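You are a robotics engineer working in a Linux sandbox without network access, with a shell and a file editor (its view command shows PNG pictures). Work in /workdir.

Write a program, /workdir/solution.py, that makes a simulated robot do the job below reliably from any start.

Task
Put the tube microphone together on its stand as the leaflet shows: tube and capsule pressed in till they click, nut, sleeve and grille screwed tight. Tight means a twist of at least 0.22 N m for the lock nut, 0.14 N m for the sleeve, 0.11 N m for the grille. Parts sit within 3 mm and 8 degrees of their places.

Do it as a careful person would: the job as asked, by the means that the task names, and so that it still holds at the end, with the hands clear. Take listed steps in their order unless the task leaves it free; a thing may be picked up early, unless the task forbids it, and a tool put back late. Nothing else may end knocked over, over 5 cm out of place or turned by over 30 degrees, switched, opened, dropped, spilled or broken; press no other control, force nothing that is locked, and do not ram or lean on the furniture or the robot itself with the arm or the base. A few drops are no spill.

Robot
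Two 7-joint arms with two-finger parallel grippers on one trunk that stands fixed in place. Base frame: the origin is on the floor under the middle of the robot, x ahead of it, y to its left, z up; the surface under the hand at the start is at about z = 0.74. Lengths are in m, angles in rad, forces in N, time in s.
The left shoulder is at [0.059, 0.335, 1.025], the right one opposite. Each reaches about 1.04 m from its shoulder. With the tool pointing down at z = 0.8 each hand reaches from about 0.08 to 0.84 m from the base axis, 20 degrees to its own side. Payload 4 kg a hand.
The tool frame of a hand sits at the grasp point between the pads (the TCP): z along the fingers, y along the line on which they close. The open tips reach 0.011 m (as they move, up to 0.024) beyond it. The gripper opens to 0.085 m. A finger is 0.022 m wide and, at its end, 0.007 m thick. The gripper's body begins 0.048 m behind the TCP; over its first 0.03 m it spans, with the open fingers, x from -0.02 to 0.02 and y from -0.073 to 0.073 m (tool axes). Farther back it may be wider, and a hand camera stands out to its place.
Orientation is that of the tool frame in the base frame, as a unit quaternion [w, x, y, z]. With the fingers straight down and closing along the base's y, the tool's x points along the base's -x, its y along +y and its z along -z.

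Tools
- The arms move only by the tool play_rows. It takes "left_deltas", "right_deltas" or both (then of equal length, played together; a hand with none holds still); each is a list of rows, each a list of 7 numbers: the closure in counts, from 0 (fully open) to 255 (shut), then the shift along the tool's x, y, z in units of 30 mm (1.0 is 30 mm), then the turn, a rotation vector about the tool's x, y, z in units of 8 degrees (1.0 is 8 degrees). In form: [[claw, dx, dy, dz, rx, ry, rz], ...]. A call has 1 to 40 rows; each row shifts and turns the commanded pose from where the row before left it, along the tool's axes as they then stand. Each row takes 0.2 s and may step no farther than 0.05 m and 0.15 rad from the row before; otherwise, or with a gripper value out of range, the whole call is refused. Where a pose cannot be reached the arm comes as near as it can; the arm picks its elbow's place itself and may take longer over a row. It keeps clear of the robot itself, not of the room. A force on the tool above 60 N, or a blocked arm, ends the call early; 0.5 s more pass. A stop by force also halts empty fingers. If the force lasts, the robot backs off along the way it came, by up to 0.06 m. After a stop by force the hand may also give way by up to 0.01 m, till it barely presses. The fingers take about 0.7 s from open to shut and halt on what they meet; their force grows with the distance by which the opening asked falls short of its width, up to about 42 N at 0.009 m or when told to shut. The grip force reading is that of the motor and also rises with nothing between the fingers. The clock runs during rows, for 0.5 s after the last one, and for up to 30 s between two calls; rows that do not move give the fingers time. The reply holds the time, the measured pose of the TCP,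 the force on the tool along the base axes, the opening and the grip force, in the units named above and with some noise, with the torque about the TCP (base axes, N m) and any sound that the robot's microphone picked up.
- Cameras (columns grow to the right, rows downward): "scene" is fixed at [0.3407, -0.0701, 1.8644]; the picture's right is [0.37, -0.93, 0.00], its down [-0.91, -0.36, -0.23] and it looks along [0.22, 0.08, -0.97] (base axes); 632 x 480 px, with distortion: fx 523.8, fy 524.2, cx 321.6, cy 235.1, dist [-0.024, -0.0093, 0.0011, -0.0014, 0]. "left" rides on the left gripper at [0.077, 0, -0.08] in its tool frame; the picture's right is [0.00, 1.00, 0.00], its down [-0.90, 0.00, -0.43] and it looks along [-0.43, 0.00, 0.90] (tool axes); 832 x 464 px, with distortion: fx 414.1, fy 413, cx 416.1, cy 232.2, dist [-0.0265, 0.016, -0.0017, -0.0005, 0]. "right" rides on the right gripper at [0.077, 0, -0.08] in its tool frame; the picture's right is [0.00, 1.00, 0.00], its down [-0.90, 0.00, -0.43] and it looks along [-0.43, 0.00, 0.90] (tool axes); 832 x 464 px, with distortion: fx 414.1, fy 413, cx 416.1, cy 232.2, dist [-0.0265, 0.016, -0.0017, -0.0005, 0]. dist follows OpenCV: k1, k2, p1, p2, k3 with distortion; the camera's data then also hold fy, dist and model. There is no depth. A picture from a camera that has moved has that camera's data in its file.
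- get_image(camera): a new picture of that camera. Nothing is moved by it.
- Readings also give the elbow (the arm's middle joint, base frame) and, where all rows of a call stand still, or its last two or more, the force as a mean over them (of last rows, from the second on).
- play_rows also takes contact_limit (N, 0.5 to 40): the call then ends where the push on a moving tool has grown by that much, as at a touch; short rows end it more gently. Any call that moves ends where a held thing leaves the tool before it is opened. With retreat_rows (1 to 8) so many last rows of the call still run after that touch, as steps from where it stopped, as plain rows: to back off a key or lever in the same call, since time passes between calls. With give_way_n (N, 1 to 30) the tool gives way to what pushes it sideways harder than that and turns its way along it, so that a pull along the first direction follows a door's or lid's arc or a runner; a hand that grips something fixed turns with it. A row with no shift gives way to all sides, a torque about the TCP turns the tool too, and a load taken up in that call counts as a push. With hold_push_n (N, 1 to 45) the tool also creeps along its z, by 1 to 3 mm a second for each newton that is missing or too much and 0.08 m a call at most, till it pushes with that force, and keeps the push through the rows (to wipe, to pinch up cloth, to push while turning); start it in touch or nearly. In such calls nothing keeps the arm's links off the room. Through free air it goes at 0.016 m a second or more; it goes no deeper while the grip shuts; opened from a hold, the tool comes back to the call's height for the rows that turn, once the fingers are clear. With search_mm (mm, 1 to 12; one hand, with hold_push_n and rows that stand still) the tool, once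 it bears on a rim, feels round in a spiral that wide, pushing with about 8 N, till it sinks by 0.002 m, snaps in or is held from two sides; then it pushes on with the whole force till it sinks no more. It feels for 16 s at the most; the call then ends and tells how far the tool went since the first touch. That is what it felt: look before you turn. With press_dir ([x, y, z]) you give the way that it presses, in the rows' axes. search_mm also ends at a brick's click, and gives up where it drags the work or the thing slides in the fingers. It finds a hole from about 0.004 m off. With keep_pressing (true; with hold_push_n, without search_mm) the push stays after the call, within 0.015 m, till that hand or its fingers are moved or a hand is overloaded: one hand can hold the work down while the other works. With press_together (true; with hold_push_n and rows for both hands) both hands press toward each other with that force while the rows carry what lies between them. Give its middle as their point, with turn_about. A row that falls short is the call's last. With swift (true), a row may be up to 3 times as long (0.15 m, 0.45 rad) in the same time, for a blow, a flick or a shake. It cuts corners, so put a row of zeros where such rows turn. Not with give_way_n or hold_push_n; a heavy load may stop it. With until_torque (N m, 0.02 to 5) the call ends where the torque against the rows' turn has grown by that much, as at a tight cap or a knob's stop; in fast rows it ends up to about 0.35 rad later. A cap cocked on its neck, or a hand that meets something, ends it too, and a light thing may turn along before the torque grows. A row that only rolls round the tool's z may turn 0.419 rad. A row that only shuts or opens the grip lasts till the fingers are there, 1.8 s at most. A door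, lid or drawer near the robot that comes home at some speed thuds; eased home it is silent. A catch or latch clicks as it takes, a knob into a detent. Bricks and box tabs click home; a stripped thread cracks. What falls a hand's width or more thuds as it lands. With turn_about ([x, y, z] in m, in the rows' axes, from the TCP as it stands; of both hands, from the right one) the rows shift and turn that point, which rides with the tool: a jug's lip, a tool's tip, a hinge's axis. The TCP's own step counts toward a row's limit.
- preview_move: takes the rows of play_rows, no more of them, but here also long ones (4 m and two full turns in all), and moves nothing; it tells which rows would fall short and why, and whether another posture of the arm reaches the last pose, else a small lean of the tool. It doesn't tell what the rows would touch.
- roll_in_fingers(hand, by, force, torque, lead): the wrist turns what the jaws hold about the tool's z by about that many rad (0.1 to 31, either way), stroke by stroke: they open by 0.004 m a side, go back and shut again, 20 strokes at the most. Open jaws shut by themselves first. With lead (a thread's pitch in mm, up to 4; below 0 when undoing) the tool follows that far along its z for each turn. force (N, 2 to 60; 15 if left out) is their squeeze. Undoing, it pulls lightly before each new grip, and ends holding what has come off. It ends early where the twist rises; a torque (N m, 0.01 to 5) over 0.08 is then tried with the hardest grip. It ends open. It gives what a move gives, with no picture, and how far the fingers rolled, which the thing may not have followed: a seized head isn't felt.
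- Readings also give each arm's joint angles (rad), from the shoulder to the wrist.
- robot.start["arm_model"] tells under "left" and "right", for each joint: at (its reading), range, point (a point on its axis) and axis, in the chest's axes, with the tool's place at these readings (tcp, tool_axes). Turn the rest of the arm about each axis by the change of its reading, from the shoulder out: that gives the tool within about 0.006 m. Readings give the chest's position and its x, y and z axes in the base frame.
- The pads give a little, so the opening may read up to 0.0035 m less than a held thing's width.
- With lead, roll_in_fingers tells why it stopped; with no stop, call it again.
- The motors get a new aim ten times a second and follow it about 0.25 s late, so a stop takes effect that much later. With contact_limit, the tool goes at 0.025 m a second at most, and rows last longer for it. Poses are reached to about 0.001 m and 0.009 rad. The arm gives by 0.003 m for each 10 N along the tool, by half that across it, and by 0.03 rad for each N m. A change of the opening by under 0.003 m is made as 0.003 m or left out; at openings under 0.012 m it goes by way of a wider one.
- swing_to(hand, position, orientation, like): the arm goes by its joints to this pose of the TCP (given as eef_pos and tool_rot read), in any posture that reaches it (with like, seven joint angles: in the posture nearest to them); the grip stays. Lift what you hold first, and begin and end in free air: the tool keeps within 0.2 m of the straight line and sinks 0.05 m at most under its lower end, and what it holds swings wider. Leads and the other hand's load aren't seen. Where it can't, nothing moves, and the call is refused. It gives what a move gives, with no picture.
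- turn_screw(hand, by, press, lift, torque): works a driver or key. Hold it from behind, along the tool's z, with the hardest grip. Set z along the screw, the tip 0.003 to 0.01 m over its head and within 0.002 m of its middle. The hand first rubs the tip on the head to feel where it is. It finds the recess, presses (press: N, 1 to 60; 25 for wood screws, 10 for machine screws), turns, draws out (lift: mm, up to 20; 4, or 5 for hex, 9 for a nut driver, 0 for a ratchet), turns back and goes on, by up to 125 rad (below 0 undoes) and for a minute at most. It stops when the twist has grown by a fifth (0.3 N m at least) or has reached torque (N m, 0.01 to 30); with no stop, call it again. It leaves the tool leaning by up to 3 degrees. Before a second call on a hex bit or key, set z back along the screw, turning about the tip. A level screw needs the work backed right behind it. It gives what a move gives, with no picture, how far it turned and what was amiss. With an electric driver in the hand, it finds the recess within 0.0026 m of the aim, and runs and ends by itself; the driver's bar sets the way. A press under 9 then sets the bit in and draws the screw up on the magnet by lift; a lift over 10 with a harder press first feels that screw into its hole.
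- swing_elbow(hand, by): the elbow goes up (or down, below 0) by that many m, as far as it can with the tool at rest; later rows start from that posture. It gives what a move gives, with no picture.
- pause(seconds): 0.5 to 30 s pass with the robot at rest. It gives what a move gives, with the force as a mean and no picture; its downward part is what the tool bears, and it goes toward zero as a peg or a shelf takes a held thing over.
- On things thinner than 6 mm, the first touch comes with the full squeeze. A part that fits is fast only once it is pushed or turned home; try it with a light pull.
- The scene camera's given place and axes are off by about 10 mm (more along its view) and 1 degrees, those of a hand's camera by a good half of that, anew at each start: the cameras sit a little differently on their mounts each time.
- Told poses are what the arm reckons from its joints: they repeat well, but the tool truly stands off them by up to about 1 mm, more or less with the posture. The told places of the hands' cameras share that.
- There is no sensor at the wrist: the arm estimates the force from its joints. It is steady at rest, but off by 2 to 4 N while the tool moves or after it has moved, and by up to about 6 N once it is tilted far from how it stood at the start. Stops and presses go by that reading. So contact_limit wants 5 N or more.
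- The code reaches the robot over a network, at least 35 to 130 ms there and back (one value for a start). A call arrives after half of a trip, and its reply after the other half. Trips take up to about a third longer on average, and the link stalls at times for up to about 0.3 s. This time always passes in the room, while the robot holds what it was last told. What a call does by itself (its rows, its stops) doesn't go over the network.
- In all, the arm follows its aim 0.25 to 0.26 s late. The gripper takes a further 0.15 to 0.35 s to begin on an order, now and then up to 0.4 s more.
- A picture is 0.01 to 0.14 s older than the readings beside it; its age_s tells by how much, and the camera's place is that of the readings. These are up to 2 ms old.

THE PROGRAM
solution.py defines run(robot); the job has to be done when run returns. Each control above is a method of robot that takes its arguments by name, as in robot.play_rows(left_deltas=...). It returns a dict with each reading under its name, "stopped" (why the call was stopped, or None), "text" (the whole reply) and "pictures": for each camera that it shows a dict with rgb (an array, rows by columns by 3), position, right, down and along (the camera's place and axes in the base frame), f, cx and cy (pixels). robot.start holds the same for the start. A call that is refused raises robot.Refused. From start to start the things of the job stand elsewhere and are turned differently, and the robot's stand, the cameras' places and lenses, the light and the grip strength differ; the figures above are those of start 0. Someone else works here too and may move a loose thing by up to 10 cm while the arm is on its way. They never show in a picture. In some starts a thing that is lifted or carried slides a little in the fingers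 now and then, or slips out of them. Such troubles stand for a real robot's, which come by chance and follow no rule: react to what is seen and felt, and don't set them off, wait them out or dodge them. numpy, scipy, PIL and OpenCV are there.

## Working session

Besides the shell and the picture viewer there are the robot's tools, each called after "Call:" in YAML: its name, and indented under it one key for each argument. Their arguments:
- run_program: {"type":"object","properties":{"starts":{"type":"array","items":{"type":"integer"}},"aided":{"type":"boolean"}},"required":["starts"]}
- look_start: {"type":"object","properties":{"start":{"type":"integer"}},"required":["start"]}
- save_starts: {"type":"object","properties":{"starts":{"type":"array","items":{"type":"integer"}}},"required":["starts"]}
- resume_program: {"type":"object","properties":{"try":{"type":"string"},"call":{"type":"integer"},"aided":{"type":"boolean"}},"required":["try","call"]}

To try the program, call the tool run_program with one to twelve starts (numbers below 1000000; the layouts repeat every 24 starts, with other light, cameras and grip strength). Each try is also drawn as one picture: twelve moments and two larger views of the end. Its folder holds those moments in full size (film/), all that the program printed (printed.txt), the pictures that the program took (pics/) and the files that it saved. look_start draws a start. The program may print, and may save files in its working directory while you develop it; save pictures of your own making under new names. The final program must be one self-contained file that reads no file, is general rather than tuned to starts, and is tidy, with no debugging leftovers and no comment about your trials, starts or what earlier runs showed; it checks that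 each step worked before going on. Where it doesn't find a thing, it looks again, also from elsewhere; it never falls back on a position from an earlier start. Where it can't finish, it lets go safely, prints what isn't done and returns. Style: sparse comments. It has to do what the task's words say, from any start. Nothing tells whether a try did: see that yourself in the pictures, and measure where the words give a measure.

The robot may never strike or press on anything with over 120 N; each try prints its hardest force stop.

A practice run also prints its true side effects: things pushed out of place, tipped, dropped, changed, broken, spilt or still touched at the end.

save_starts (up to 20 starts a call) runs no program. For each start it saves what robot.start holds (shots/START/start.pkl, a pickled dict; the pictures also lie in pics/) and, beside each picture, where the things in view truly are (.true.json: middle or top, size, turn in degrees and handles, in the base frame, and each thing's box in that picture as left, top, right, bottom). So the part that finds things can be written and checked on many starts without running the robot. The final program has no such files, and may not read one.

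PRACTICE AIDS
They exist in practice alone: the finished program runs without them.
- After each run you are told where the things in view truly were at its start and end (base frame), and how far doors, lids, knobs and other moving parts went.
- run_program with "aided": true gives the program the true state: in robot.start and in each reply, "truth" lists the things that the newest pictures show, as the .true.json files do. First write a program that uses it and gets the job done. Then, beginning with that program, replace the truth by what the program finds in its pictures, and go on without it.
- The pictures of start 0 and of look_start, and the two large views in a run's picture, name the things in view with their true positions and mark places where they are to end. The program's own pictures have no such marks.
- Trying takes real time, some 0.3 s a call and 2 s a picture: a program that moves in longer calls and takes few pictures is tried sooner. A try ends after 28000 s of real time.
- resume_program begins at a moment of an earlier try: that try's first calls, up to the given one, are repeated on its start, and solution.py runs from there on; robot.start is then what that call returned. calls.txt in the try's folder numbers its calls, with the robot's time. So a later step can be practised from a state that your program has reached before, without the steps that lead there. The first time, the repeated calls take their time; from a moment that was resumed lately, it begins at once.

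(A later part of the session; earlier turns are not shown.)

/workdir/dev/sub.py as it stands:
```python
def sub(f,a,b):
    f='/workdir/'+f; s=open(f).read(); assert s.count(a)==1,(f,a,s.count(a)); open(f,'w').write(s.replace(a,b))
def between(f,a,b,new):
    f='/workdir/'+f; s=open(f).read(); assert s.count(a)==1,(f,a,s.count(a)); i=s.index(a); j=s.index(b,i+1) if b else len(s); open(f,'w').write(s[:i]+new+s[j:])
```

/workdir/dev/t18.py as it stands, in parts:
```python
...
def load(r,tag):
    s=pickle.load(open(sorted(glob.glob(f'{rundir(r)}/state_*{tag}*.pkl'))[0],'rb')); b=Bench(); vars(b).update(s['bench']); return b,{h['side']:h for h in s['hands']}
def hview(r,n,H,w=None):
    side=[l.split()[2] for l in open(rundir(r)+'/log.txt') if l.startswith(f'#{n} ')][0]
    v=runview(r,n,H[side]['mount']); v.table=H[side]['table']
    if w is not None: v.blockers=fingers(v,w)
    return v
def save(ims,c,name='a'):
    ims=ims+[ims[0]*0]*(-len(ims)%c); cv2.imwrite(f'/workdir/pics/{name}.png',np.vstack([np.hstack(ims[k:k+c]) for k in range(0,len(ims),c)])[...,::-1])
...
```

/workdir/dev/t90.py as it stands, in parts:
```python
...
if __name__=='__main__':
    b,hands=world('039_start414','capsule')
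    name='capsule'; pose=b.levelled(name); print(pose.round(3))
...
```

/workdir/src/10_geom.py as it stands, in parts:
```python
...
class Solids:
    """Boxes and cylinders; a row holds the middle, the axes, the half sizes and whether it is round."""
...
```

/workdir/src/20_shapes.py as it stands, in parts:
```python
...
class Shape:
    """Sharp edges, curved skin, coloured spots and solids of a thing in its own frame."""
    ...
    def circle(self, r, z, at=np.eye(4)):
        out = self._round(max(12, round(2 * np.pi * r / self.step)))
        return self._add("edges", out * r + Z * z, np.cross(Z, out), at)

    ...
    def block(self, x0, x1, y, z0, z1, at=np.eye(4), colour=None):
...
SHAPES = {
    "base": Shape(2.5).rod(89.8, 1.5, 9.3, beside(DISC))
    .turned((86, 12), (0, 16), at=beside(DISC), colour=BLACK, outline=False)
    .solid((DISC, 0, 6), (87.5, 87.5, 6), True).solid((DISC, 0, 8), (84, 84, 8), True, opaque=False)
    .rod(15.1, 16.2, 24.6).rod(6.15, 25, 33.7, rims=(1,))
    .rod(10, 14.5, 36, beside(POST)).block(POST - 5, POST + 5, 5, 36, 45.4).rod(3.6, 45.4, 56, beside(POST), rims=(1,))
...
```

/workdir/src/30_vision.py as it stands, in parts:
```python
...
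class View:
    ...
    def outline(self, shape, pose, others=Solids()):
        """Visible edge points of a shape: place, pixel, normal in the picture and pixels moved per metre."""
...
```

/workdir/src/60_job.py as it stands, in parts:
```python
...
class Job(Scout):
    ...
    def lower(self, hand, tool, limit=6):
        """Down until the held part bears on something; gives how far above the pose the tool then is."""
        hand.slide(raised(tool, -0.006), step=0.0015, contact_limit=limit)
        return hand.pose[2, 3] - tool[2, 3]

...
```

```bash
cd /workdir; awk '/== capsule/{f=1} f' runs/039_start414/log.txt | cut -c1-200 | head -70; sed -n 1,200p src/20_shapes.py
```

```text
  == capsule real 962s
#330 swing_to left t=895.0 pos=[0.5661, -0.0222, 0.9943] F=[0.5, 0.0, 0.0] T=[0.25, 0.17, -0.03] w=0.0585 g=0.1
#331 get_image left
#332 swing_to left t=905.3 pos=[0.5666, 0.0231, 0.9944] F=[0.0, -0.4, -0.3] T=[0.01, 0.08, -0.06] w=0.0585 g=0.1
#333 get_image left
  hunt capsule [787.6 -95.4 751.9] z=[ 0.987  0.16  -0.   ] hx=8.7 sup 0.27 col 0.77
#334 swing_to left t=909.3 pos=[0.7531, -0.0686, 0.8641] F=[-1.5, -1.4, -0.3] T=[0.16, -0.26, 0.06] w=0.0585 g=0.1
#335 get_image left
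#336 swing_to left t=914.9 pos=[0.7616, -0.0626, 0.8901] F=[-0.9, -0.1, 0.2] T=[0.12, -0.11, 0.12] w=0.0585 g=0.1
#337 swing_to left t=920.3 pos=[0.7708, -0.0574, 0.8672] F=[-1.3, -2.2, -0.1] T=[0.4, -0.24, 0.25] w=0.0585 g=0.2
#338 get_image left
  hunt capsule [788.6 -96.2 752. ] z=[ 0.981  0.195 -0.   ] hx=12.9 sup 0.30 col 0.95
  RECOVER no way to grip it
#339 play_rows 1 rows claw 80 sum [0. 0. 0. 0. 0. 0.] t=928.4 pos=[0.7708, -0.0575, 0.8675] F=[-1.3, -2.2, -0.2] T=[0.39, -0.25, 0.23] w=0.0585 g=0.1
#340 play_rows 3 rows claw 80 sum [ 0.01  0.   -1.66  0.02  0.   -0.01] contact_limit=15 t=930.9 pos=[0.7591, -0.0366, 0.9115] F=[0.1, -0.6, -0.8] T=[0.23, -0.02, -0.06] w=0.0585 g=0.2
#341 pause seconds=0.5 t=932.0
  == capsule real 992s
#342 swing_to left t=933.1 pos=[0.7316, -0.0278, 0.9821] F=[-0.5, -1.7, -1.2] T=[0.29, -0.1, 0.05] w=0.0585 g=0.1
#343 get_image left
#344 swing_to left t=942.0 pos=[0.7013, -0.072, 0.9727] F=[0.0, 0.1, -0.2] T=[-0.03, -0.02, -0.02] w=0.0585 g=0.0
#345 swing_to left t=943.4 pos=[0.7021, -0.08, 0.9818] F=[1.5, -0.8, -0.9] T=[0.08, 0.14, 0.04] w=0.0585 g=0.0
#346 get_image left
  hunt capsule [788.1 -95.8 752. ] z=[ 0.98   0.199 -0.   ] hx=12.2 sup 0.24 col 0.83
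#347 swing_to left t=946.0 pos=[0.7537, -0.0686, 0.8639] F=[-1.0, -2.1, 0.0] T=[0.36, -0.26, 0.22] w=0.0585 g=0.1
#348 get_image left
#349 swing_to left t=949.6 pos=[0.7592, -0.0643, 0.8652] F=[0.1, -2.3, 0.6] T=[0.43, -0.07, 0.07] w=0.0585 g=0.0
#350 swing_to left t=952.6 pos=[0.7621, -0.0627, 0.8664] F=[-0.1, 0.3, -0.8] T=[0.02, -0.04, 0.04] w=0.0585 g=0.0
#351 swing_to left t=958.0 pos=[0.7706, -0.0572, 0.8677] F=[0.9, -0.3, -0.9] T=[0.06, -0.04, 0.04] w=0.0585 g=0.1
#352 get_image left
  hunt capsule [788.5 -95.9 751.9] z=[ 0.975  0.221 -0.   ] hx=8.4 sup 0.29 col 0.93
  RECOVER no way to grip it
#353 play_rows 3 rows claw 80 sum [ 0.01  0.02 -1.67  0.01  0.01 -0.01] contact_limit=15 t=968.1 pos=[0.7585, -0.0356, 0.9115] F=[-0.9, -0.5, -0.2] T=[0.23, -0.22, 0.08] w=0.0585 g=0.1
#354 pause seconds=0.5 t=969.1
  == capsule real 1021s
#355 swing_to left t=970.3 pos=[0.7317, -0.0273, 0.9818] F=[0.1, -0.8, -0.3] T=[0.22, -0.13, -0.07] w=0.0585 g=0.1
#356 get_image left
#357 swing_to left t=979.1 pos=[0.701, -0.0704, 0.9699] F=[0.1, 0.2, -1.7] T=[0.1, -0.17, -0.07] w=0.0585 g=0.1
#358 swing_to left t=980.6 pos=[0.7011, -0.08, 0.9815] F=[-0.6, -0.8, -0.3] T=[0.05, -0.16, -0.01] w=0.0585 g=0.1
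#359 get_image left
  hunt capsule [788.2 -95.5 752. ] z=[ 0.984  0.177 -0.   ] hx=10.3 sup 0.23 col 0.83
#360 swing_to left t=983.3 pos=[0.7535, -0.0688, 0.8649] F=[-1.9, 0.0, 0.5] T=[0.08, -0.19, 0.0] w=0.0585 g=0.1
#361 get_image left
#362 swing_to left t=986.9 pos=[0.758, -0.0651, 0.8651] F=[-0.4, -0.3, -0.6] T=[0.14, -0.18, 0.06] w=0.0585 g=0.1
#363 swing_to left t=989.7 pos=[0.7625, -0.0624, 0.8658] F=[-1.9, -0.5, -0.1] T=[0.12, -0.29, 0.11] w=0.0585 g=0.1
#364 swing_to left t=995.1 pos=[0.7712, -0.057, 0.8673] F=[0.4, -0.3, -0.6] T=[0.16, -0.01, -0.04] w=0.0585 g=0.1
#365 get_image left
  hunt capsule [788.4 -95.6 751.9] z=[ 0.976  0.216 -0.   ] hx=16.7 sup 0.26 col 0.91
  RECOVER no way to grip it
#366 play_rows 3 rows claw 80 sum [-0.01  0.01 -1.65  0.01  0.01 -0.02] contact_limit=15 t=1005.2 pos=[0.759, -0.0352, 0.9108] F=[-1.0, -1.2, -1.2] T=[0.2, -0.32, 0.1] w=0.0585 g=0.1
#367 pause seconds=0.5 t=1006.2
  == capsule real 1050s
#368 swing_to left t=1007.4 pos=[0.7314, -0.027, 0.9822] F=[-1.1, -1.2, 0.5] T=[0.4, -0.25, 0.15] w=0.0585 g=0.0
#369 get_image left
#370 swing_to left t=1016.2 pos=[0.7004, -0.0692, 0.9693] F=[-1.4, -0.8, 0.1] T=[0.13, -0.3, -0.03] w=0.0585 g=0.0
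#371 swing_to left t=1017.6 pos=[0.7012, -0.0801, 0.9815] F=[-0.7, -0.8, -0.2] T=[0.15, -0.13, -0.01] w=0.0585 g=0.1
#372 get_image left
  hunt capsule [788.3 -95.4 752. ] z=[ 0.983  0.183 -0.   ] hx=11.5 sup 0.26 col 0.82
#373 swing_to left t=1020.5 pos=[0.7537, -0.0684, 0.8645] F=[-0.8, -1.2, 0.9] T=[0.15, -0.06, 0.03] w=0.0585 g=0.0
#374 get_image left
#375 swing_to left t=1024.0 pos=[0.7581, -0.0646, 0.8656] F=[-1.6, -1.8, -0.5] T=[0.37, -0.23, 0.13] w=0.0585 g=0.1
#376 swing_to left t=1028.8 pos=[0.7662, -0.0599, 0.8671] F=[0.5, 0.2, 0.7] T=[-0.04, -0.05, -0.01] w=0.0585 g=0.0
#377 swing_to left t=1032.4 pos=[0.7717, -0.0571, 0.8678] F=[-1.2, -1.0, 0.3] T=[0.29, -0.14, 0.16] w=0.0585 g=0.1
#378 get_image left
  hunt capsule [788.4 -95.4 751.9] z=[ 0.98   0.198 -0.   ] hx=11.4 sup 0.25 col 0.91
  RECOVER no way to grip it
#379 play_rows 3 rows claw 80 sum [ 0.01 -0.01 -1.66  0.01  0.02  0.  ] contact_limit=15 t=1042.7 pos=[0.7598, -0.0353, 0.9115] F=[-2.1, -0.7, -1.0] T=[0.34, -0.32, 0.16] w=0.0585 g=0.0
#380 pause seconds=0.5 t=1043.7
  == capsule real 1084s
#381 swing_to left t=1045.4 pos=[0.7317, -0.0271, 0.9816] F=[-0.7, -1.2, 0.4] T=[0.36, -0.21, 0.11] w=0.0585 g=0.1
#382 get_image left

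# ---------------------------------------------------------------- shapes of the things (sizes in mm)

class Shape:
    """Sharp edges, curved skin, coloured spots and solids of a thing in its own frame."""

    def __init__(self, step=2.0, contrast=1.0):
        self.step, self.contrast = step, contrast
        self.edges, self.skin, self.spots = np.zeros((0, 6)), np.zeros((0, 6)), np.zeros((0, 7))
        self.solids, self.hull = Solids(), Solids()

    @property
    def points(self):
        return np.vstack([self.edges, self.skin])[:, :3]

    def _add(self, name, points, ways, at, *extra):
        rows = np.c_[apply(at, points.reshape(-1, 3) * MM), ways.reshape(-1, 3) @ at[:3, :3].T]
        rows = np.c_[rows, np.tile(extra, (len(rows), 1))]
        setattr(self, name, np.vstack([getattr(self, name), rows]))
        return self

    def join(self, other, at):
        for name in ("edges", "skin", "spots"):
            rows = getattr(other, name)
            rows = np.c_[apply(at, rows[:, :3]), rows[:, 3:6] @ at[:3, :3].T, rows[:, 6:]]
            setattr(self, name, np.vstack([getattr(self, name), rows]))
        self.solids += other.solids.at(at)
        self.hull += other.hull.at(at)
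        return self

    def squeezed(self, way, share):
        """The shape pressed together along a direction."""
        shape, change = Shape(self.step, self.contrast), np.eye(3) - (1 - min(share, 1)) * np.outer(way, way)
        shape.edges, shape.skin = (np.c_[rows[:, :3] @ change, rows[:, 3:]] for rows in (self.edges, self.skin))
        shape.solids = self.solids
        return shape

    def _along(self, a, b, step=None):
        a, b = np.array(a, float), np.array(b, float)
        count = max(1, round(norm(b - a) / (step or self.step)))
        return a + (np.arange(count)[:, None] + 0.5) / count * (b - a)

    def _round(self, count):
        angle = np.arange(count) * 2 * np.pi / count
        return np.c_[np.cos(angle), np.sin(angle), np.zeros(count)]

    def solid(self, middle, half, is_round=False, at=np.eye(4), opaque=True):
        piece = Solids.one(at @ frame(np.array(middle) * MM), np.array(half) * MM, is_round)
        self.hull += piece
        if opaque:
            self.solids += piece
        return self

    def circle(self, r, z, at=np.eye(4)):
        out = self._round(max(12, round(2 * np.pi * r / self.step)))
        return self._add("edges", out * r + Z * z, np.cross(Z, out), at)

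    def line(self, *corners, at=np.eye(4)):
        for a, b in zip(corners, corners[1:]):
            points = self._along(a, b)
            self._add("edges", points, np.tile(unit(np.subtract(b, a)), (len(points), 1)), at)
        return self

    def rectangle(self, x0, x1, y, z, at=np.eye(4)):
        return self.line((x0, -y, z), (x1, -y, z), (x1, y, z), (x0, y, z), (x0, -y, z), at=at)

    def turned(self, *profile, at=np.eye(4), colour=None, outline=True):
        """The surface swept by a profile of (r, z) points that runs with the outside to its right."""
        for a, b in zip(profile, profile[1:]):
            dr, dz = unit(np.subtract(b, a))
            for r, z in self._along(a, b) if outline and abs(dz) > 0.05 else ():
                out = self._round(60)
                self._add("skin", out * r + Z * z, out * dz - Z * dr, at)
            for r, z in self._along(a, b, 2 * self.step) if colour is not None else ():
                out = self._round(max(4, round(np.pi * r / self.step)))
                self._add("spots", out * r + Z * z, out * dz - Z * dr, at, colour)
        return self

    def rod(self, r, z0, z1, at=np.eye(4), colour=None, rims=(0, 1), opaque=True):
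        for k in rims:
            self.circle(r, (z0, z1)[k], at)
        self.turned((r, z0), (r, z1), at=at, colour=colour)
        return self.solid((0, 0, (z0 + z1) / 2), (r, r, (z1 - z0) / 2), True, at, opaque)

    def face(self, r0, r1, z, colour, at=np.eye(4)):
        """A flat ring; it faces up where r0 > r1."""
        return self.turned((r0, z), (r1, z), at=at, colour=colour)

    def stripe(self, a, b, normal, colour, at=np.eye(4)):
        points = self._along(a, b, 2 * self.step)
        return self._add("spots", points, np.tile(normal, (len(points), 1)), at, colour)

    def block(self, x0, x1, y, z0, z1, at=np.eye(4), colour=None):
        self.rectangle(x0, x1, y, z0, at).rectangle(x0, x1, y, z1, at)
        for a, b in itertools.product((x0, x1), (-y, y)):
            self.line((a, b, z0), (a, b, z1), at=at)
        if colour is not None:
            for a in self._along([x0], [x1], 2 * self.step)[:, 0]:
                self.stripe((a, -y, z1), (a, y, z1), Z, colour, at)
        return self.solid(((x0 + x1) / 2, 0, (z0 + z1) / 2), ((x1 - x0) / 2, y, (z1 - z0) / 2), at=at)

    def star(self, outer, inner, half):
        """Cords that zigzag between six outer and six inner points, each given as (r, z)."""
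        corners = [turn(Z * k * 30 * DEG) @ np.insert((inner, outer)[k % 2], 1, 0) for k in range(13)]
        for a, b in zip(corners, corners[1:]):
            aside = unit(np.cross(Z, b - a)) * half
            self.line(a + aside, b + aside).line(a - aside, b - aside)
        return self

    def bend(self, r, z, radius, first, last, at=np.eye(4), colour=None):
        """A rounded rim: an arc about (r, z), swept round the axis."""
        angle = np.linspace(first, last, round((last - first) / 9) + 1) * DEG
        count = max(24, round(2 * np.pi * (r + radius) / self.step))
        out = self._round(count)
        for k, a in enumerate(angle):
            normal = (out * np.cos(a) + Z * np.sin(a)) @ turn(Z * k * 2.4)
            self._add("skin", (out * r + Z * z) @ turn(Z * k * 2.4) + normal * radius, normal, at)
        profile = np.c_[r + radius * np.cos(angle), z + radius * np.sin(angle)][::5]
        return self.turned(*profile, at=at, colour=colour, outline=False)


def beside(x):
    return frame((x * MM, 0, 0))


BLACK, GREY, BRASS, TEAL, RED, WOOD, PALE, MIRROR, BARE = range(9)
POST, SOCKET, DISC = 65, -61, 13
SCREEN = frame((0, 0, 0.1657), turn(Y * 90 * DEG))
BOARD = spin(Y, -63 * DEG)
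DRAWING = BOARD @ frame((0.046, -0.154, 0))
CUP = (Shape().rod(26.8, 0, 25.2, colour=BLACK).circle(25.2, 25.2).face(26, 0, 25.2, BLACK).face(0, 26, 0, BLACK)
       .bend(41.8, 2.7, 2.8, -180, 180, colour=BLACK))
EYE = (Shape().block(POST - 12.7, POST + 12.7, 12.8, 0, 11.5, colour=BLACK).rectangle(POST - 5.9, POST + 5.9, 5.9, 11.5)
       .rectangle(POST - 5.9, POST + 5.9, 5.9, 0).block(41, POST - 12.7, 6.7, 0, 11.5).star((42.1, 5.4), (27.9, 12.1), 1.13))
GAUZE = (Shape(3).bend(42.9, 0, 4.1, -180, 180).face(40, 0, 1, BLACK).face(0, 40, -1, BLACK)
         .solid((0, 0, 0), (44, 44, 1), True))
STEM = Shape(3).block(-3, 3, 6.1, 0, 41).rod(6.2, 41, 120, colour=BLACK, rims=(0,))
NUT_HOLE = Shape(0.8).circle(4.3, 0)
# Of the parts that are not round: the round piece, its place and its greatest slant, and the rest.
PIECES = {"mount": (CUP, np.eye(4), 60, EYE), "filter": (GAUZE, SCREEN, 90, STEM)}

SHAPES = {
    "base": Shape(2.5).rod(89.8, 1.5, 9.3, beside(DISC))
    .turned((86, 12), (0, 16), at=beside(DISC), colour=BLACK, outline=False)
    .solid((DISC, 0, 6), (87.5, 87.5, 6), True).solid((DISC, 0, 8), (84, 84, 8), True, opaque=False)
    .rod(15.1, 16.2, 24.6).rod(6.15, 25, 33.7, rims=(1,))
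    .rod(10, 14.5, 36, beside(POST)).block(POST - 5, POST + 5, 5, 36, 45.4).rod(3.6, 45.4, 56, beside(POST), rims=(1,))
    .block(SOCKET - 7.7, SOCKET + 7.7, 11.7, 15.3, 39).rectangle(SOCKET - 3.6, SOCKET + 3.6, 6.7, 39),
    "ring": Shape(1.5).rod(14.35, 0.4, 8.9, colour=RED).circle(7.4, 9.8).circle(7.4, 0.2)
    .face(14, 7.4, 10, RED).face(7.4, 14, 0, RED).solid((0, 0, 5), (13, 13, 5), True),
    "mount": Shape().join(CUP, np.eye(4)).join(EYE, np.eye(4)).solid((0, 0, 4.5), (45, 45, 4.5), True, opaque=False),
    "nut": Shape(1.5).rod(13.9, 0.5, 16, colour=MIRROR, rims=(0,)).circle(13.05, 17.7).circle(4.3, 0)
    .face(12, 0, 17.7, MIRROR).face(5, 13, 0, MIRROR).solid((0, 0, 16.5), (13, 13, 1.2), True),
    "body": Shape().rod(23.05, 1.55, 29.45).rod(23.05, 29.45, 33.1, colour=BLACK, rims=(1,))
    .rod(23.05, 33.1, 35.55, rims=(1,)).rod(19.6, 37.2, 43.5, colour=BRASS).circle(18.15, 45.5)
    .circle(6.85, 45.5).face(18, 7, 46, BRASS).face(0, 21, 0, MIRROR).solid((0, 0, 22.7), (17.5, 17.5, 22.7), True),
    "tube": Shape(1.2, 0.55).rod(5.2, 0, 14, rims=(), opaque=False).rod(10.45, 9, 43.2, rims=(0,), opaque=False)
    .rod(6.05, 14.6, 38.6, colour=GREY, rims=()).rod(8.9, 14.15, 15.1, rims=()).rod(8.9, 38.15, 39.1, rims=())
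    .circle(8.9, 14.65).circle(8.9, 38.6).turned((10, 44.8), (7.9, 51.7), colour=GREY).circle(10, 44.8).circle(7.9, 51.7)
    .solid((0, 0, 45.8), (9.4, 9.4, 1), True).solid((0, 0, 48.2), (7.9, 7.9, 3.5), True)
    .solid((0, 0, 51), (7, 7, 6), True, opaque=False),
    "sleeve": Shape().rod(22.95, 0.1, 76.95, colour=TEAL).circle(20.3, 0).rod(19.8, 78.2, 84.2, colour=BRASS, rims=(0,))
    .circle(18.2, 86).circle(4.85, 86).face(18, 5, 86, BRASS).face(0, 19, 0, BLACK)
    .solid((0, 0, 82), (17.5, 17.5, 4), True),
    "capsule": Shape(1.2).rod(3.7, 0.5, 6, rims=(0,)).rod(11.95, 7.95, 19.65, colour=BRASS)
    .rod(11.95, 19.65, 22.4, rims=(1,)).rod(11.95, 22.4, 27.6, colour=BRASS, rims=(1,)).circle(10.9, 29).circle(9.77, 29)
    .face(4, 11, 6, BRASS).face(11, 0, 29, BRASS).solid((0, 0, 17.5), (10.6, 10.6, 11.5), True),
    "grille": Shape().rod(23, 0.1, 12.2).circle(20.3, 0.1).rod(22.7, 12.2, 39.7, colour=GREY, rims=())
    .bend(4.5, 39.7, 18.2, 0, 90, colour=GREY).face(0, 19, 0, BLACK).solid((0, 0, 46), (17, 17, 7), True)
    .solid((0, 0, 50), (14, 14, 8), True, opaque=False),
    "filter": Shape(3).join(STEM, np.eye(4)).join(GAUZE, SCREEN).solid((0, 0, 0), (47, 47, 4), True, SCREEN, opaque=False),
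    "holder": Shape(4).block(-175, 35, 35, 0, 24, colour=WOOD).circle(6.8, 24, beside(-148))
    .circle(4.7, 24, beside(-85)),
    "leaflet": Shape(8).block(0, 297, 210, -4, 0, BOARD, PALE).solid((148.5, 0, -86), (148.5, 210, 86), at=BOARD)
    .rectangle(96, 185, 202, 0, BOARD).rectangle(7, 274, 101, 0, BOARD).line((7, 0, 0), (274, 0, 0), at=BOARD)
    .stripe((-10, -210, 0), (-10, 210, 0), Z, BARE).stripe((-30, -210, 0), (-30, 210, 0), Z, BARE)
    .stripe((-50, -210, 0), (-50, 210, 0), Z, BARE).circle(35, 0, DRAWING).face(34, 2, 0, BLACK, DRAWING)
    .solid((-7, 0, 10), (11, 210, 10), opaque=False),
}


def fingertip(width):
    """How far the tips reach beyond the TCP at an opening."""
    return 0.05715 * np.sqrt(1 - ((width / 2 - 0.005) / 0.05715) ** 2) - 0.0322


def pads(width):
    """The finger pads in the tool frame."""
    shape, tip = Shape(1.5), fingertip(width) / MM
    for side in (1, -1):
        inner, outer, root = side * (width / MM / 2 + 0.3), side * (width / MM / 2 + 6.7), tip - 37.5
        shape.line((11, outer, tip - 16), (11, outer, tip - 5)).line((11, inner, root), (11, outer, root))
        shape.line((-11, inner, root + 3), (-11, inner, tip - 5)).line((-6, inner, tip), (6, inner, tip))
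        shape.stripe((11, (inner + outer) / 2, root), (11, (inner + outer) / 2, tip - 5), X, BLACK)
    return shape
```

```bash
cd /workdir; grep -n "hunt capsule" runs/039_start414/log.txt | head -5; ls runs/039_start414/state*capsule*; sed -i "s/world('039_start414','capsule')/world('039_start414','341_capsule')/" dev/t90.py; cd dev; python3 t90.py
```

```text
29:  hunt capsule [789.5 -97.9 752. ] z=[ 0.945  0.326 -0.   ] hx=19.0 sup 0.18 col 0.69
47:  hunt capsule [790.6 -98.7 751.9] z=[ 0.943  0.333 -0.   ] hx=19.5 sup 0.17 col 0.69
63:  hunt capsule [791.2 -98.  751.9] z=[0.944 0.331 0.   ] hx=-165.7 sup 0.18 col 0.72
486:  hunt capsule [787.6 -95.4 751.9] z=[ 0.987  0.16  -0.   ] hx=8.7 sup 0.27 col 0.77
492:  hunt capsule [788.6 -96.2 752. ] z=[ 0.981  0.195 -0.   ] hx=12.9 sup 0.30 col 0.95
runs/039_start414/state_329_capsule.pkl
runs/039_start414/state_341_capsule.pkl
runs/039_start414/state_354_capsule.pkl
runs/039_start414/state_367_capsule.pkl
runs/039_start414/state_380_capsule.pkl
runs/039_start414/state_393_capsule.pkl
runs/039_start414/state_406_capsule.pkl
[[ 0.     0.195  0.981  0.789]
 [ 0.    -0.981  0.195 -0.096]
 [ 1.     0.    -0.     0.752]
 [ 0.     0.     0.     1.   ]]
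base [0.701 0.052 0.74 ] [0. 0. 1.] [ 0.98  0.18 -0.  ]
holder [ 0.657 -0.141  0.74 ] [ 0. -0.  1.] [ 0.81  0.59 -0.  ]
filter [ 0.656 -0.142  0.744] [0.01 0.01 1.  ] [ 0.81  0.59 -0.01]
leaflet [0.84  0.094 0.74 ] [-0.  0.  1.] [1. 0. 0.]
grille [ 0.563 -0.042  0.763] [-0.1  1.  -0. ] [-0.  0.  1.]
capsule [ 0.789 -0.096  0.752] [ 0.98  0.2  -0.  ] [0. 0. 1.]
(75, 0) 0.0 reach ok 0 of 3 {'leaflet': 0} [(0, 0), (0, 0)]
(90, 0) 0.2 reach ok 0 of 3 {'leaflet': 0} [(0, 0), (0, 0)]
(60, 0) 0.2 reach ok 0 of 3 {'leaflet': 0} [(0, 0), (0, 0)]
(105, 0) 0.4 reach ok 0 of 3 {'leaflet': 0} [(0, 0), (0, 0)]
(45, 0) 0.4 reach ok 0 of 1 {'leaflet': 0} [(0, 0), (0, 0)]
(120, 0) 0.6 reach ok 0 of 3 {'filter': 0, 'leaflet': 0} [(0, 0), (0, 0)]
(-75, 0) 0.7 reach ok 0 of 3 {'leaflet': 0} [(0, 0), (0, 0)]
(75, 0) 0.8 reach ok 0 of 5 {'leaflet': 0} [(0, 0), (0, 0)]
(135, 0) 0.8 reach ok 0 of 3 {'filter': 0} [(0, 0), (0, 0)]
(-60, 0) 0.9 reach ok 0 of 3 {'leaflet': 0} [(0, 0), (0, 0)]
(-90, 0) 0.9 reach ok 0 of 3 {'leaflet': 0} [(0, 0), (0, 0)]
(90, 0) 1.0 reach ok 0 of 5 {'leaflet': 0} [(0, 0), (0, 0)]
(60, 0) 1.0 reach ok 0 of 3 {'leaflet': 0} [(0, 0), (0, 0)]
(-45, 0) 1.1 reach ok 0 of 3 {'leaflet': 0} [(0, 0), (0, 0)]
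(-105, 0) 1.1 reach ok 0 of 3 {'filter': 0, 'leaflet': 0} [(0, 0), (0, 0)]
(105, 0) 1.2 reach ok 0 of 5 {'leaflet': 0} [(0, 0), (0, 0)]
(-120, 0) 1.3 reach ok 0 of 3 {'filter': 0, 'leaflet': 0} [(0, 0), (0, 0)]
(120, 0) 1.4 reach ok 0 of 3 {'filter': 0, 'leaflet': 0} [(0, 0), (0, 0)]
(-75, 0) 1.5 reach ok 0 of 5 {'leaflet': 0} [(0, 0), (0, 0)]
(-135, 0) 1.5 reach ok 0 of 1 {'holder': 0, 'filter': 0} [(0, 0), (0, 0)]
(-60, 0) 1.7 reach ok 0 of 3 {'leaflet': 0} [(0, 0), (0, 0)]
(-90, 0) 1.7 reach ok 0 of 5 {'leaflet': 0} [(0, 0), (0, 0)]
(-105, 0) 1.9 reach ok 0 of 5 {'filter': 1, 'leaflet': 0} [(0, 0), (0, 0)]
(-120, 0) 2.1 reach ok 0 of 3 {'filter': 0, 'leaflet': 0} [(0, 0), (0, 0)]
('ends', 1) 1.5 reach ok 0 of 9 {'leaflet': 0} [(0, 0), (0, 0)]
('ends', -1) 1.5 reach ok 0 of 9 {'base': 8, 'leaflet': 0, 'mount': 8, 'nut': 7, 'sleeve': 7} [(0, 0), (0, 0)]
('ends', 1) 1.9 reach ok 0 of 9 {'leaflet': 0, 'sleeve': 8} [(0, 0), (0, 0)]
('ends', -1) 1.9 reach ok 0 of 8 {'base': 6, 'leaflet': 0, 'mount': 6, 'nut': 6, 'tube': 7, 'sleeve': 5} [(0, 0), (0, 0)]
('ends', 1) 1.9 reach ok 0 of 8 {'leaflet': 0} [(0, 0), (0, 0)]
('ends', -1) 1.9 reach ok 0 of 9 {'leaflet': 0} [(0, 0), (0, 0)]
('ends', 1) 2.4 reach ok 0 of 8 {'leaflet': 0, 'sleeve': 7} [(0, 0), (0, 0)]
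('ends', -1) 2.4 reach ok 0 of 8 {'base': 6, 'leaflet': 0, 'mount': 5, 'nut': 5, 'body': 7, 'tube': 6, 'sleeve': 4} [(0, 0), (0, 0)]
('ends', 1) 2.4 reach ok 0 of 8 {'leaflet': 0} [(0, 0), (0, 0)]
('ends', -1) 2.4 reach ok 0 of 8 {'leaflet': 0} [(0, 0), (0, 0)]
('ends', 1) 2.5 reach ok 0 of 12 {'leaflet': 0, 'sleeve': 11} [(0, 0), (0, 0)]
('ends', -1) 2.5 reach ok 0 of 12 {'base': 10, 'leaflet': 0, 'mount': 10, 'nut': 9, 'tube': 11, 'sleeve': 9} [(0, 0), (0, 0)]
('ends', 1) 2.9 reach ok 0 of 12 {'leaflet': 0, 'sleeve': 11} [(0, 0), (0, 0)]
('ends', -1) 2.9 reach ok 0 of 13 {'base': 10, 'leaflet': 0, 'mount': 10, 'nut': 10, 'body': 12, 'tube': 11, 'sleeve': 9} [(0, 0), (0, 0)]
('ends', 1) 2.9 reach ok 0 of 13 {'leaflet': 0, 'sleeve': 12} [(0, 0), (0, 0)]
('ends', -1) 2.9 reach ok 0 of 12 {'base': 10, 'leaflet': 0, 'mount': 10, 'nut': 9, 'tube': 11, 'sleeve': 9} [(0, 0), (0, 0)]
('ends', 1) 3.4 reach ok 0 of 11 {'leaflet': 0, 'sleeve': 10} [(0, 0), (0, 0)]
('ends', -1) 3.4 reach ok 0 of 11 {'base': 9, 'leaflet': 0, 'mount': 8, 'nut': 8, 'body': 10, 'tube': 9, 'sleeve': 7} [(0, 0), (0, 0)]
('ends', 1) 3.4 reach ok 0 of 11 {'leaflet': 0} [(0, 0), (0, 0)]
('ends', -1) 3.4 reach ok 0 of 11 {'base': 10, 'leaflet': 0, 'mount': 10, 'nut': 9, 'tube': 10, 'sleeve': 9} [(0, 0), (0, 0)]
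```

```bash
cd /workdir/dev; cat > t91.py <<'E'
from t90 import *
b,H=load('039_start414','341_capsule')
ims=[]
for n in (333,335,338,346):
    v=hview('039_start414',n,H)
    im=(255*(np.clip(v.raw,0,255)/255.)**0.6).astype(np.uint8)
    L=Shape().block(-18,4,210,0,20)
    for s,p,c in ((SHAPES['capsule'],b.poses['capsule'],(0,255,0)),(L,b.poses['leaflet'],(255,0,255))):
        for a in v.outline(s,p,Solids())[1]: cv2.circle(im,tuple(int(t) for t in np.round(a*16)),8,c,-1,cv2.LINE_AA,4)
    ims.append(im)
save(ims,2)
E
python3 t91.py
```

```text
(no output)
```

View /workdir/pics/a.png

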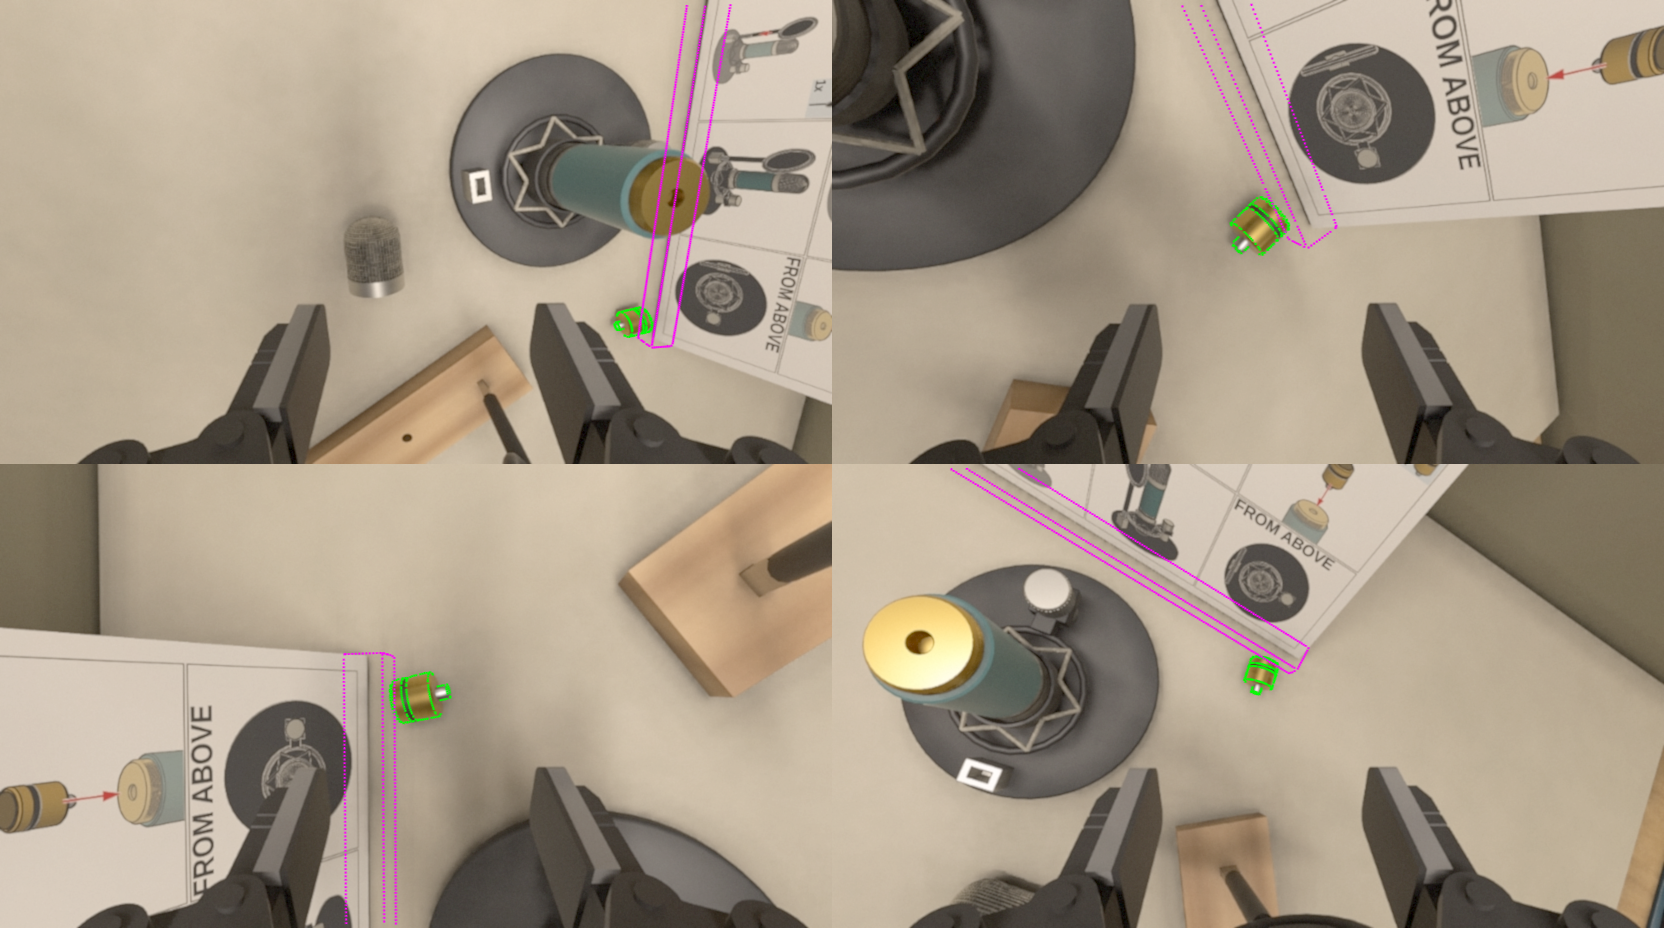

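```bash
cd /workdir; ls shots | tr '\n' ' '; python3 - <<'E'
import json,glob
for s in sorted(glob.glob('/workdir/shots/*'),key=lambda x:int(x.split('/')[-1]))[:30]:
    f=glob.glob(s+'/pics/*scene*.true.json')
    if not f: continue
    d=json.load(open(f[0])); T=d if isinstance(d,list) else d.get('things')
    L=[t for t in T if 'leaflet' in t['name'].lower() or 'easel' in t['name'].lower() or 'sheet' in t['name'].lower()]
    far=sorted([(round(t['centre'][0],3),round(t['centre'][1],3),t['name'][:10]) for t in T if t not in L and 'centre' in t],reverse=True)[:4]
    print(s.split('/')[-1],[{k:v for k,v in t.items() if k not in('box',)} for t in L],far)
E
grep -rn "210, 10\|(-7, 0, 10)" dev/*.py dev/src_bak*/20_shapes.py | cut -c1-220 | head; ls dev | tr '\n' ' '
```

```text
0 1 10 11 12 13 14 15 16 17 18 19 2 20 21 22 23 3 30 31 36 4 5 6 7 8 9 0 [] [(0.872, 0.446, 'microphone'), (0.763, -0.168, 'pop filter'), (0.708, 0.333, 'shock moun'), (0.694, -0.308, 'sleeve')]
1 [] [(0.786, 0.406, 'shock moun'), (0.752, -0.196, 'pop filter'), (0.695, 0.139, 'stand base'), (0.691, -0.128, 'capsule')]
2 [] [(0.725, 0.087, 'lock nut'), (0.706, 0.321, 'shock moun'), (0.698, -0.111, 'pop filter'), (0.667, 0.164, 'rubber rin')]
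3 [] [(0.774, -0.084, 'pop filter'), (0.72, 0.38, 'shock moun'), (0.686, 0.169, 'stand base'), (0.644, -0.249, 'grille')]
4 [] [(0.796, 0.426, 'microphone'), (0.735, 0.145, 'sleeve'), (0.722, -0.056, 'grille'), (0.717, -0.184, 'pop filter')]
5 [] [(0.861, -0.139, 'pop filter'), (0.73, 0.342, 'rubber rin'), (0.71, 0.147, 'stand base'), (0.7, -0.001, 'sleeve')]
6 [] [(0.803, -0.091, 'capsule'), (0.713, 0.056, 'stand base'), (0.696, 0.237, 'microphone'), (0.686, 0.353, 'rubber rin')]
7 [] [(0.774, 0.062, 'grille'), (0.762, -0.102, 'pop filter'), (0.657, -0.111, 'vacuum tub'), (0.645, 0.459, 'shock moun')]
8 [] [(0.79, -0.153, 'pop filter'), (0.738, 0.437, 'rubber rin'), (0.72, -0.157, 'parts hold'), (0.704, 0.308, 'shock moun')]
9 [] [(0.823, -0.186, 'pop filter'), (0.707, 0.312, 'shock moun'), (0.699, 0.088, 'sleeve'), (0.678, -0.076, 'vacuum tub')]
10 [] [(0.686, -0.06, 'sleeve'), (0.664, -0.189, 'pop filter'), (0.659, 0.449, 'microphone'), (0.647, 0.102, 'stand base')]
11 [] [(0.763, 0.346, 'rubber rin'), (0.729, -0.077, 'sleeve'), (0.669, -0.179, 'pop filter'), (0.646, 0.281, 'shock moun')]
12 [] [(0.835, -0.189, 'sleeve'), (0.827, 0.406, 'microphone'), (0.728, 0.295, 'shock moun'), (0.725, -0.182, 'pop filter')]
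13 [] [(0.775, -0.25, 'pop filter'), (0.753, 0.229, 'lock nut'), (0.711, -0.221, 'parts hold'), (0.685, 0.095, 'stand base')]
14 [] [(0.76, -0.028, 'grille'), (0.754, -0.318, 'sleeve'), (0.75, -0.18, 'pop filter'), (0.729, 0.331, 'shock moun')]
15 [] [(0.783, 0.535, 'microphone'), (0.775, -0.096, 'pop filter'), (0.696, 0.422, 'lock nut'), (0.639, 0.243, 'stand base')]
16 [] [(0.825, 0.426, 'rubber rin'), (0.732, -0.304, 'sleeve'), (0.727, -0.156, 'pop filter'), (0.672, 0.159, 'grille')]
17 [] [(0.785, 0.462, 'microphone'), (0.731, -0.119, 'pop filter'), (0.725, 0.267, 'shock moun'), (0.724, 0.111, 'sleeve')]
18 [] [(0.722, 0.466, 'microphone'), (0.716, 0.095, 'capsule'), (0.707, 0.264, 'shock moun'), (0.639, -0.171, 'pop filter')]
19 [] [(0.708, 0.526, 'microphone'), (0.7, -0.13, 'pop filter'), (0.686, 0.33, 'shock moun'), (0.656, 0.459, 'lock nut')]
20 [] [(0.822, -0.123, 'pop filter'), (0.752, 0.281, 'shock moun'), (0.723, 0.399, 'microphone'), (0.688, 0.144, 'sleeve')]
21 [] [(0.767, -0.276, 'grille'), (0.758, -0.163, 'pop filter'), (0.75, 0.007, 'sleeve'), (0.711, 0.309, 'shock moun')]
22 [] [(0.73, -0.177, 'pop filter'), (0.703, 0.356, 'microphone'), (0.7, 0.07, 'stand base'), (0.68, 0.435, 'lock nut')]
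23 [] [(0.738, -0.052, 'grille'), (0.717, 0.267, 'microphone'), (0.672, 0.106, 'stand base'), (0.668, 0.403, 'shock moun')]
30 [] [(0.803, -0.091, 'capsule'), (0.713, 0.056, 'stand base'), (0.696, 0.237, 'microphone'), (0.686, 0.353, 'rubber rin')]
31 [] [(0.774, 0.062, 'grille'), (0.762, -0.103, 'pop filter'), (0.702, -0.139, 'parts hold'), (0.657, -0.111, 'vacuum tub')]
36 [] [(0.835, -0.189, 'sleeve'), (0.827, 0.406, 'microphone'), (0.728, 0.295, 'shock moun'), (0.725, -0.182, 'pop filter')]
dev/p40.py:87:    .solid((-7, 0, 10), (11, 210, 10), opaque=False),''')
dev/src_bak_1230_1730/20_shapes.py:178:    .solid((-7, 0, 10), (11, 210, 10), opaque=False),
ba0.py ba1.py base0.py build.py cal.pkl cfg.py chaos.py common.py dims.py e1.py e2.py e3.py exp1.py exp2.py exp3.py exp4.py exp5.py exp6.py exp7.py fitdims.py found_100.pkl found_101.pkl found_102.pkl found_103.pkl found_104.pkl found_105.pkl found_106.pkl found_107.pkl found_108.pkl found_109.pkl found_110.pkl found_111.pkl found_112.pkl found_113.pkl found_114.pkl found_115.pkl found_116.pkl found_117.pkl found_118.pkl found_119.pkl found_120.pkl found_121.pkl found_122.pkl found_123.pkl full.py kin0.py lg.py mont.py names.py ov.py ovs.py p40.py p41.py p42.py p43.py prof.py rect.py seeds.py src_bak_1230_1730 strips.pkl sub.py sum.sh sv.py sv_truth.pkl t1.py t10.py t11.py t12.py t13.py t14.py t15.py t16.py t17.py t18.py t19.py t2.py t20.py t21.py t22.py t23.py t24.py t25.py t26.py t27.py t28.py t29.py t3.py t30.py t31.py t32.py t33.py t34.py t35.py t36.py t37.py t38.py t39.py t4.py t40.py t41.py t5.py t50.py t51.py t52.py t53.py t54.py t55.py t56.py t57.py t58.py t6.py t60.py t61.py t62.py t63.py t64.py t65.py t66.py t7.py t70.py t71.py t72.py t73.py t74.out t74.py t75.py t8.py t80.py t81.py t9.py t90.py t91.py t_cal.py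 t_ik.py t_truth.py truth.py wrap.py x_body.py x_tube.py 
```

```bash
cd /workdir; sed -n 70,100p dev/p40.py | cut -c1-200; ls -la --time-style=full-iso dev/p40.py; ls -ld --time-style=full-iso runs/* | awk '{print $7, $9}' | cut -c1-60 | sed -n 30,75p; grep -h "hunt leaflet" runs/03[5-9]*/log.txt | head -30
```

```text
    .bend(41.8, 2.7, 2.8, -180, 180, colour=BLACK).solid((0, 0, 4.5), (45, 45, 4.5), True, opaque=False)
''','''    "mount": Shape().join(CUP, np.eye(4)).solid((0, 0, 4.5), (45, 45, 4.5), True, opaque=False)
''')
sub('src/20_shapes.py','''    .bend(42.9, 0, 4.1, -180, 180, SCREEN).face(40, 0, 0, BLACK, SCREEN).face(0, 40, 0, BLACK, SCREEN)
    .solid((0, 0, 0), (44, 44, 1), True, SCREEN).solid((0, 0, 0), (47, 47, 4), True, SCREEN, opaque=False),
''','''    .join(GAUZE, SCREEN).solid((0, 0, 0), (47, 47, 4), True, SCREEN, opaque=False),
''')
sub('src/20_shapes.py','''
SHAPES = {''','''CUP = (Shape().rod(26.8, 0, 25.2, colour=BLACK).circle(25.2, 25.2).face(26, 0, 25.2, BLACK).face(0, 26, 0, BLACK)
       .bend(41.8, 2.7, 2.8, -180, 180, colour=BLACK))
GAUZE = (Shape(3).bend(42.9, 0, 4.1, -180, 180).face(40, 0, 0, BLACK).face(0, 40, 0, BLACK)
         .solid((0, 0, 0), (44, 44, 1), True))
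NUT_HOLE = Shape(0.8).circle(4.3, 0)
ROUND_CORES = {"mount": (CUP, np.eye(4), 60), "filter": (GAUZE, SCREEN, 90)}  # with their place and greatest slant

SHAPES = {''')
sub('src/20_shapes.py','''.circle(35, 0, DRAWING).face(34, 2, 0, BLACK, DRAWING),''','''.circle(35, 0, DRAWING).face(34, 2, 0, BLACK, DRAWING)
    .solid((-7, 0, 10), (11, 210, 10), opaque=False),''')
between('src/55_scout.py','            if sighting.credible and name in PARTS and name != "filter":','            best = best_of([best','''            if sighting.pose is not None and name in PARTS:
                sighting = self.study(name, sighting)
''')
sub('src/55_scout.py','''            bench.missing.add(name)
            raise Trouble(f"the {name} was not found")''','''            raise LookupError(f"the {name} was not found")''')
between('src/55_scout.py','    def study(self','    def orient_base','''    def study(self, name, sighting):
        """Finds from close by how a part has come to rest."""
        bench, part = self.bench, PARTS[name]
        bench.note(name, sighting.pose)
        if name == "filter" and self.in_holder():
            return sighting
        middle, along = apply(sighting.pose, part.middle), sighting.pose[:3, 2] * (1, 1, 0)
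        views = self.views_of(self.nearest_hand(middle), middle, max(0.225, 1.3 * part.length), (30, 45), (name,), along)
-rw-r--r-- 1 agent agent 6938 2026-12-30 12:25:18.671816300 +0000 dev/p40.py
21:57:12.568673150 runs/020_start113
21:57:59.560675397 runs/020_start114
21:57:33.260674139 runs/020_start115
21:57:13.500673195 runs/020_start116
21:57:09.764673016 runs/020_start117
21:57:56.996675274 runs/020_start118
21:57:02.800672683 runs/020_start119
21:57:54.056675134 runs/020_start120
21:57:59.100675375 runs/020_start121
21:57:33.260674139 runs/020_start122
21:57:34.364674192 runs/020_start123
03:03:15.293551004 runs/021_start0
03:03:15.293551004 runs/021_start18
23:39:36.820966884 runs/022_start0
00:06:51.801045046 runs/022_start18
01:29:12.429281239 runs/023_start0
01:53:30.241350932 runs/024_start0
02:15:51.401415048 runs/025_start30
02:10:04.009398440 runs/025_start31
02:06:07.425387130 runs/025_start36
03:59:10.413711400 runs/027_start245
03:51:59.205690785 runs/027_start254
03:58:31.685709548 runs/027_start256
03:46:08.617674025 runs/027_start260
04:17:31.281764028 runs/028_start256
04:28:05.989794371 runs/029_start242
04:38:52.869825296 runs/029_start247
04:40:06.445828813 runs/029_start252
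04:41:52.641833890 runs/029_start263
04:37:54.809822520 runs/029_start278
04:37:44.421822024 runs/029_start284
07:30:21.622317163 runs/030_start300
07:30:42.494318161 runs/030_start301
07:30:19.822317077 runs/030_start302
07:30:39.810318032 runs/030_start303
07:30:21.474317156 runs/030_start304
07:30:38.290317960 runs/030_start305
07:30:03.610316302 runs/030_start306
07:43:52.054355907 runs/030_start307
07:30:21.798317171 runs/030_start308
07:44:08.430356689 runs/030_start309
07:44:07.426356641 runs/030_start310
07:30:41.586318117 runs/030_start311
09:43:20.402698599 runs/031_start241
09:41:42.430693915 runs/031_start243
09:44:07.602700855 runs/031_start244
  hunt leaflet [841.4  94.  740.3] z=[-0.  0.  1.] hx=0.0 sup 0.42 col 0.94
  hunt leaflet [789.   94.8 740. ] z=[ 0. -0.  1.] hx=-0.1 sup 0.29 col 0.93
  hunt leaflet [840.5  94.2 740.2] z=[0. 0. 1.] hx=0.1 sup 0.46 col 0.94
  hunt leaflet [791.3 144.8 740.1] z=[0. 0. 1.] hx=-0.1 sup 0.45 col 0.91
  hunt leaflet [830.1  82.4 739.9] z=[0. 0. 1.] hx=1.0 sup 0.31 col 0.91
  hunt leaflet [834.7 119.1 740. ] z=[-0. -0.  1.] hx=-1.0 sup 0.44 col 0.90
  hunt leaflet [790.5  94.4 740.2] z=[-0. -0.  1.] hx=-0.2 sup 0.40 col 0.93
  hunt leaflet [832.1  83.9 740.2] z=[ 0. -0.  1.] hx=2.0 sup 0.33 col 0.94
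  hunt leaflet [789.8  93.2 739.9] z=[ 0. -0.  1.] hx=0.1 sup 0.40 col 0.92
  hunt leaflet [833.1  82.5 740.1] z=[-0.  0.  1.] hx=1.2 sup 0.37 col 0.92
  hunt leaflet [791.3 144.  740.1] z=[-0.  0.  1.] hx=-0.1 sup 0.38 col 0.93
  hunt leaflet [840.4 144.9 740.1] z=[0. 0. 1.] hx=-0.0 sup 0.44 col 0.89
  hunt leaflet [809.1 160.  739.9] z=[-0.  0.  1.] hx=2.0 sup 0.46 col 0.90
  hunt leaflet [840.3  93.5 740.2] z=[-0.  0.  1.] hx=0.1 sup 0.36 col 0.96
  hunt leaflet [840.5  94.5 740.1] z=[-0.  0.  1.] hx=-0.1 sup 0.43 col 0.92
  hunt leaflet [819.5 155.  740.1] z=[-0.  0.  1.] hx=-4.7 sup 0.37 col 0.90
  hunt leaflet [808.9 101.2 740.2] z=[0. 0. 1.] hx=0.1 sup 0.45 col 0.92
  hunt leaflet [790.4  94.3 740.2] z=[ 0. -0.  1.] hx=0.0 sup 0.49 col 0.92
```

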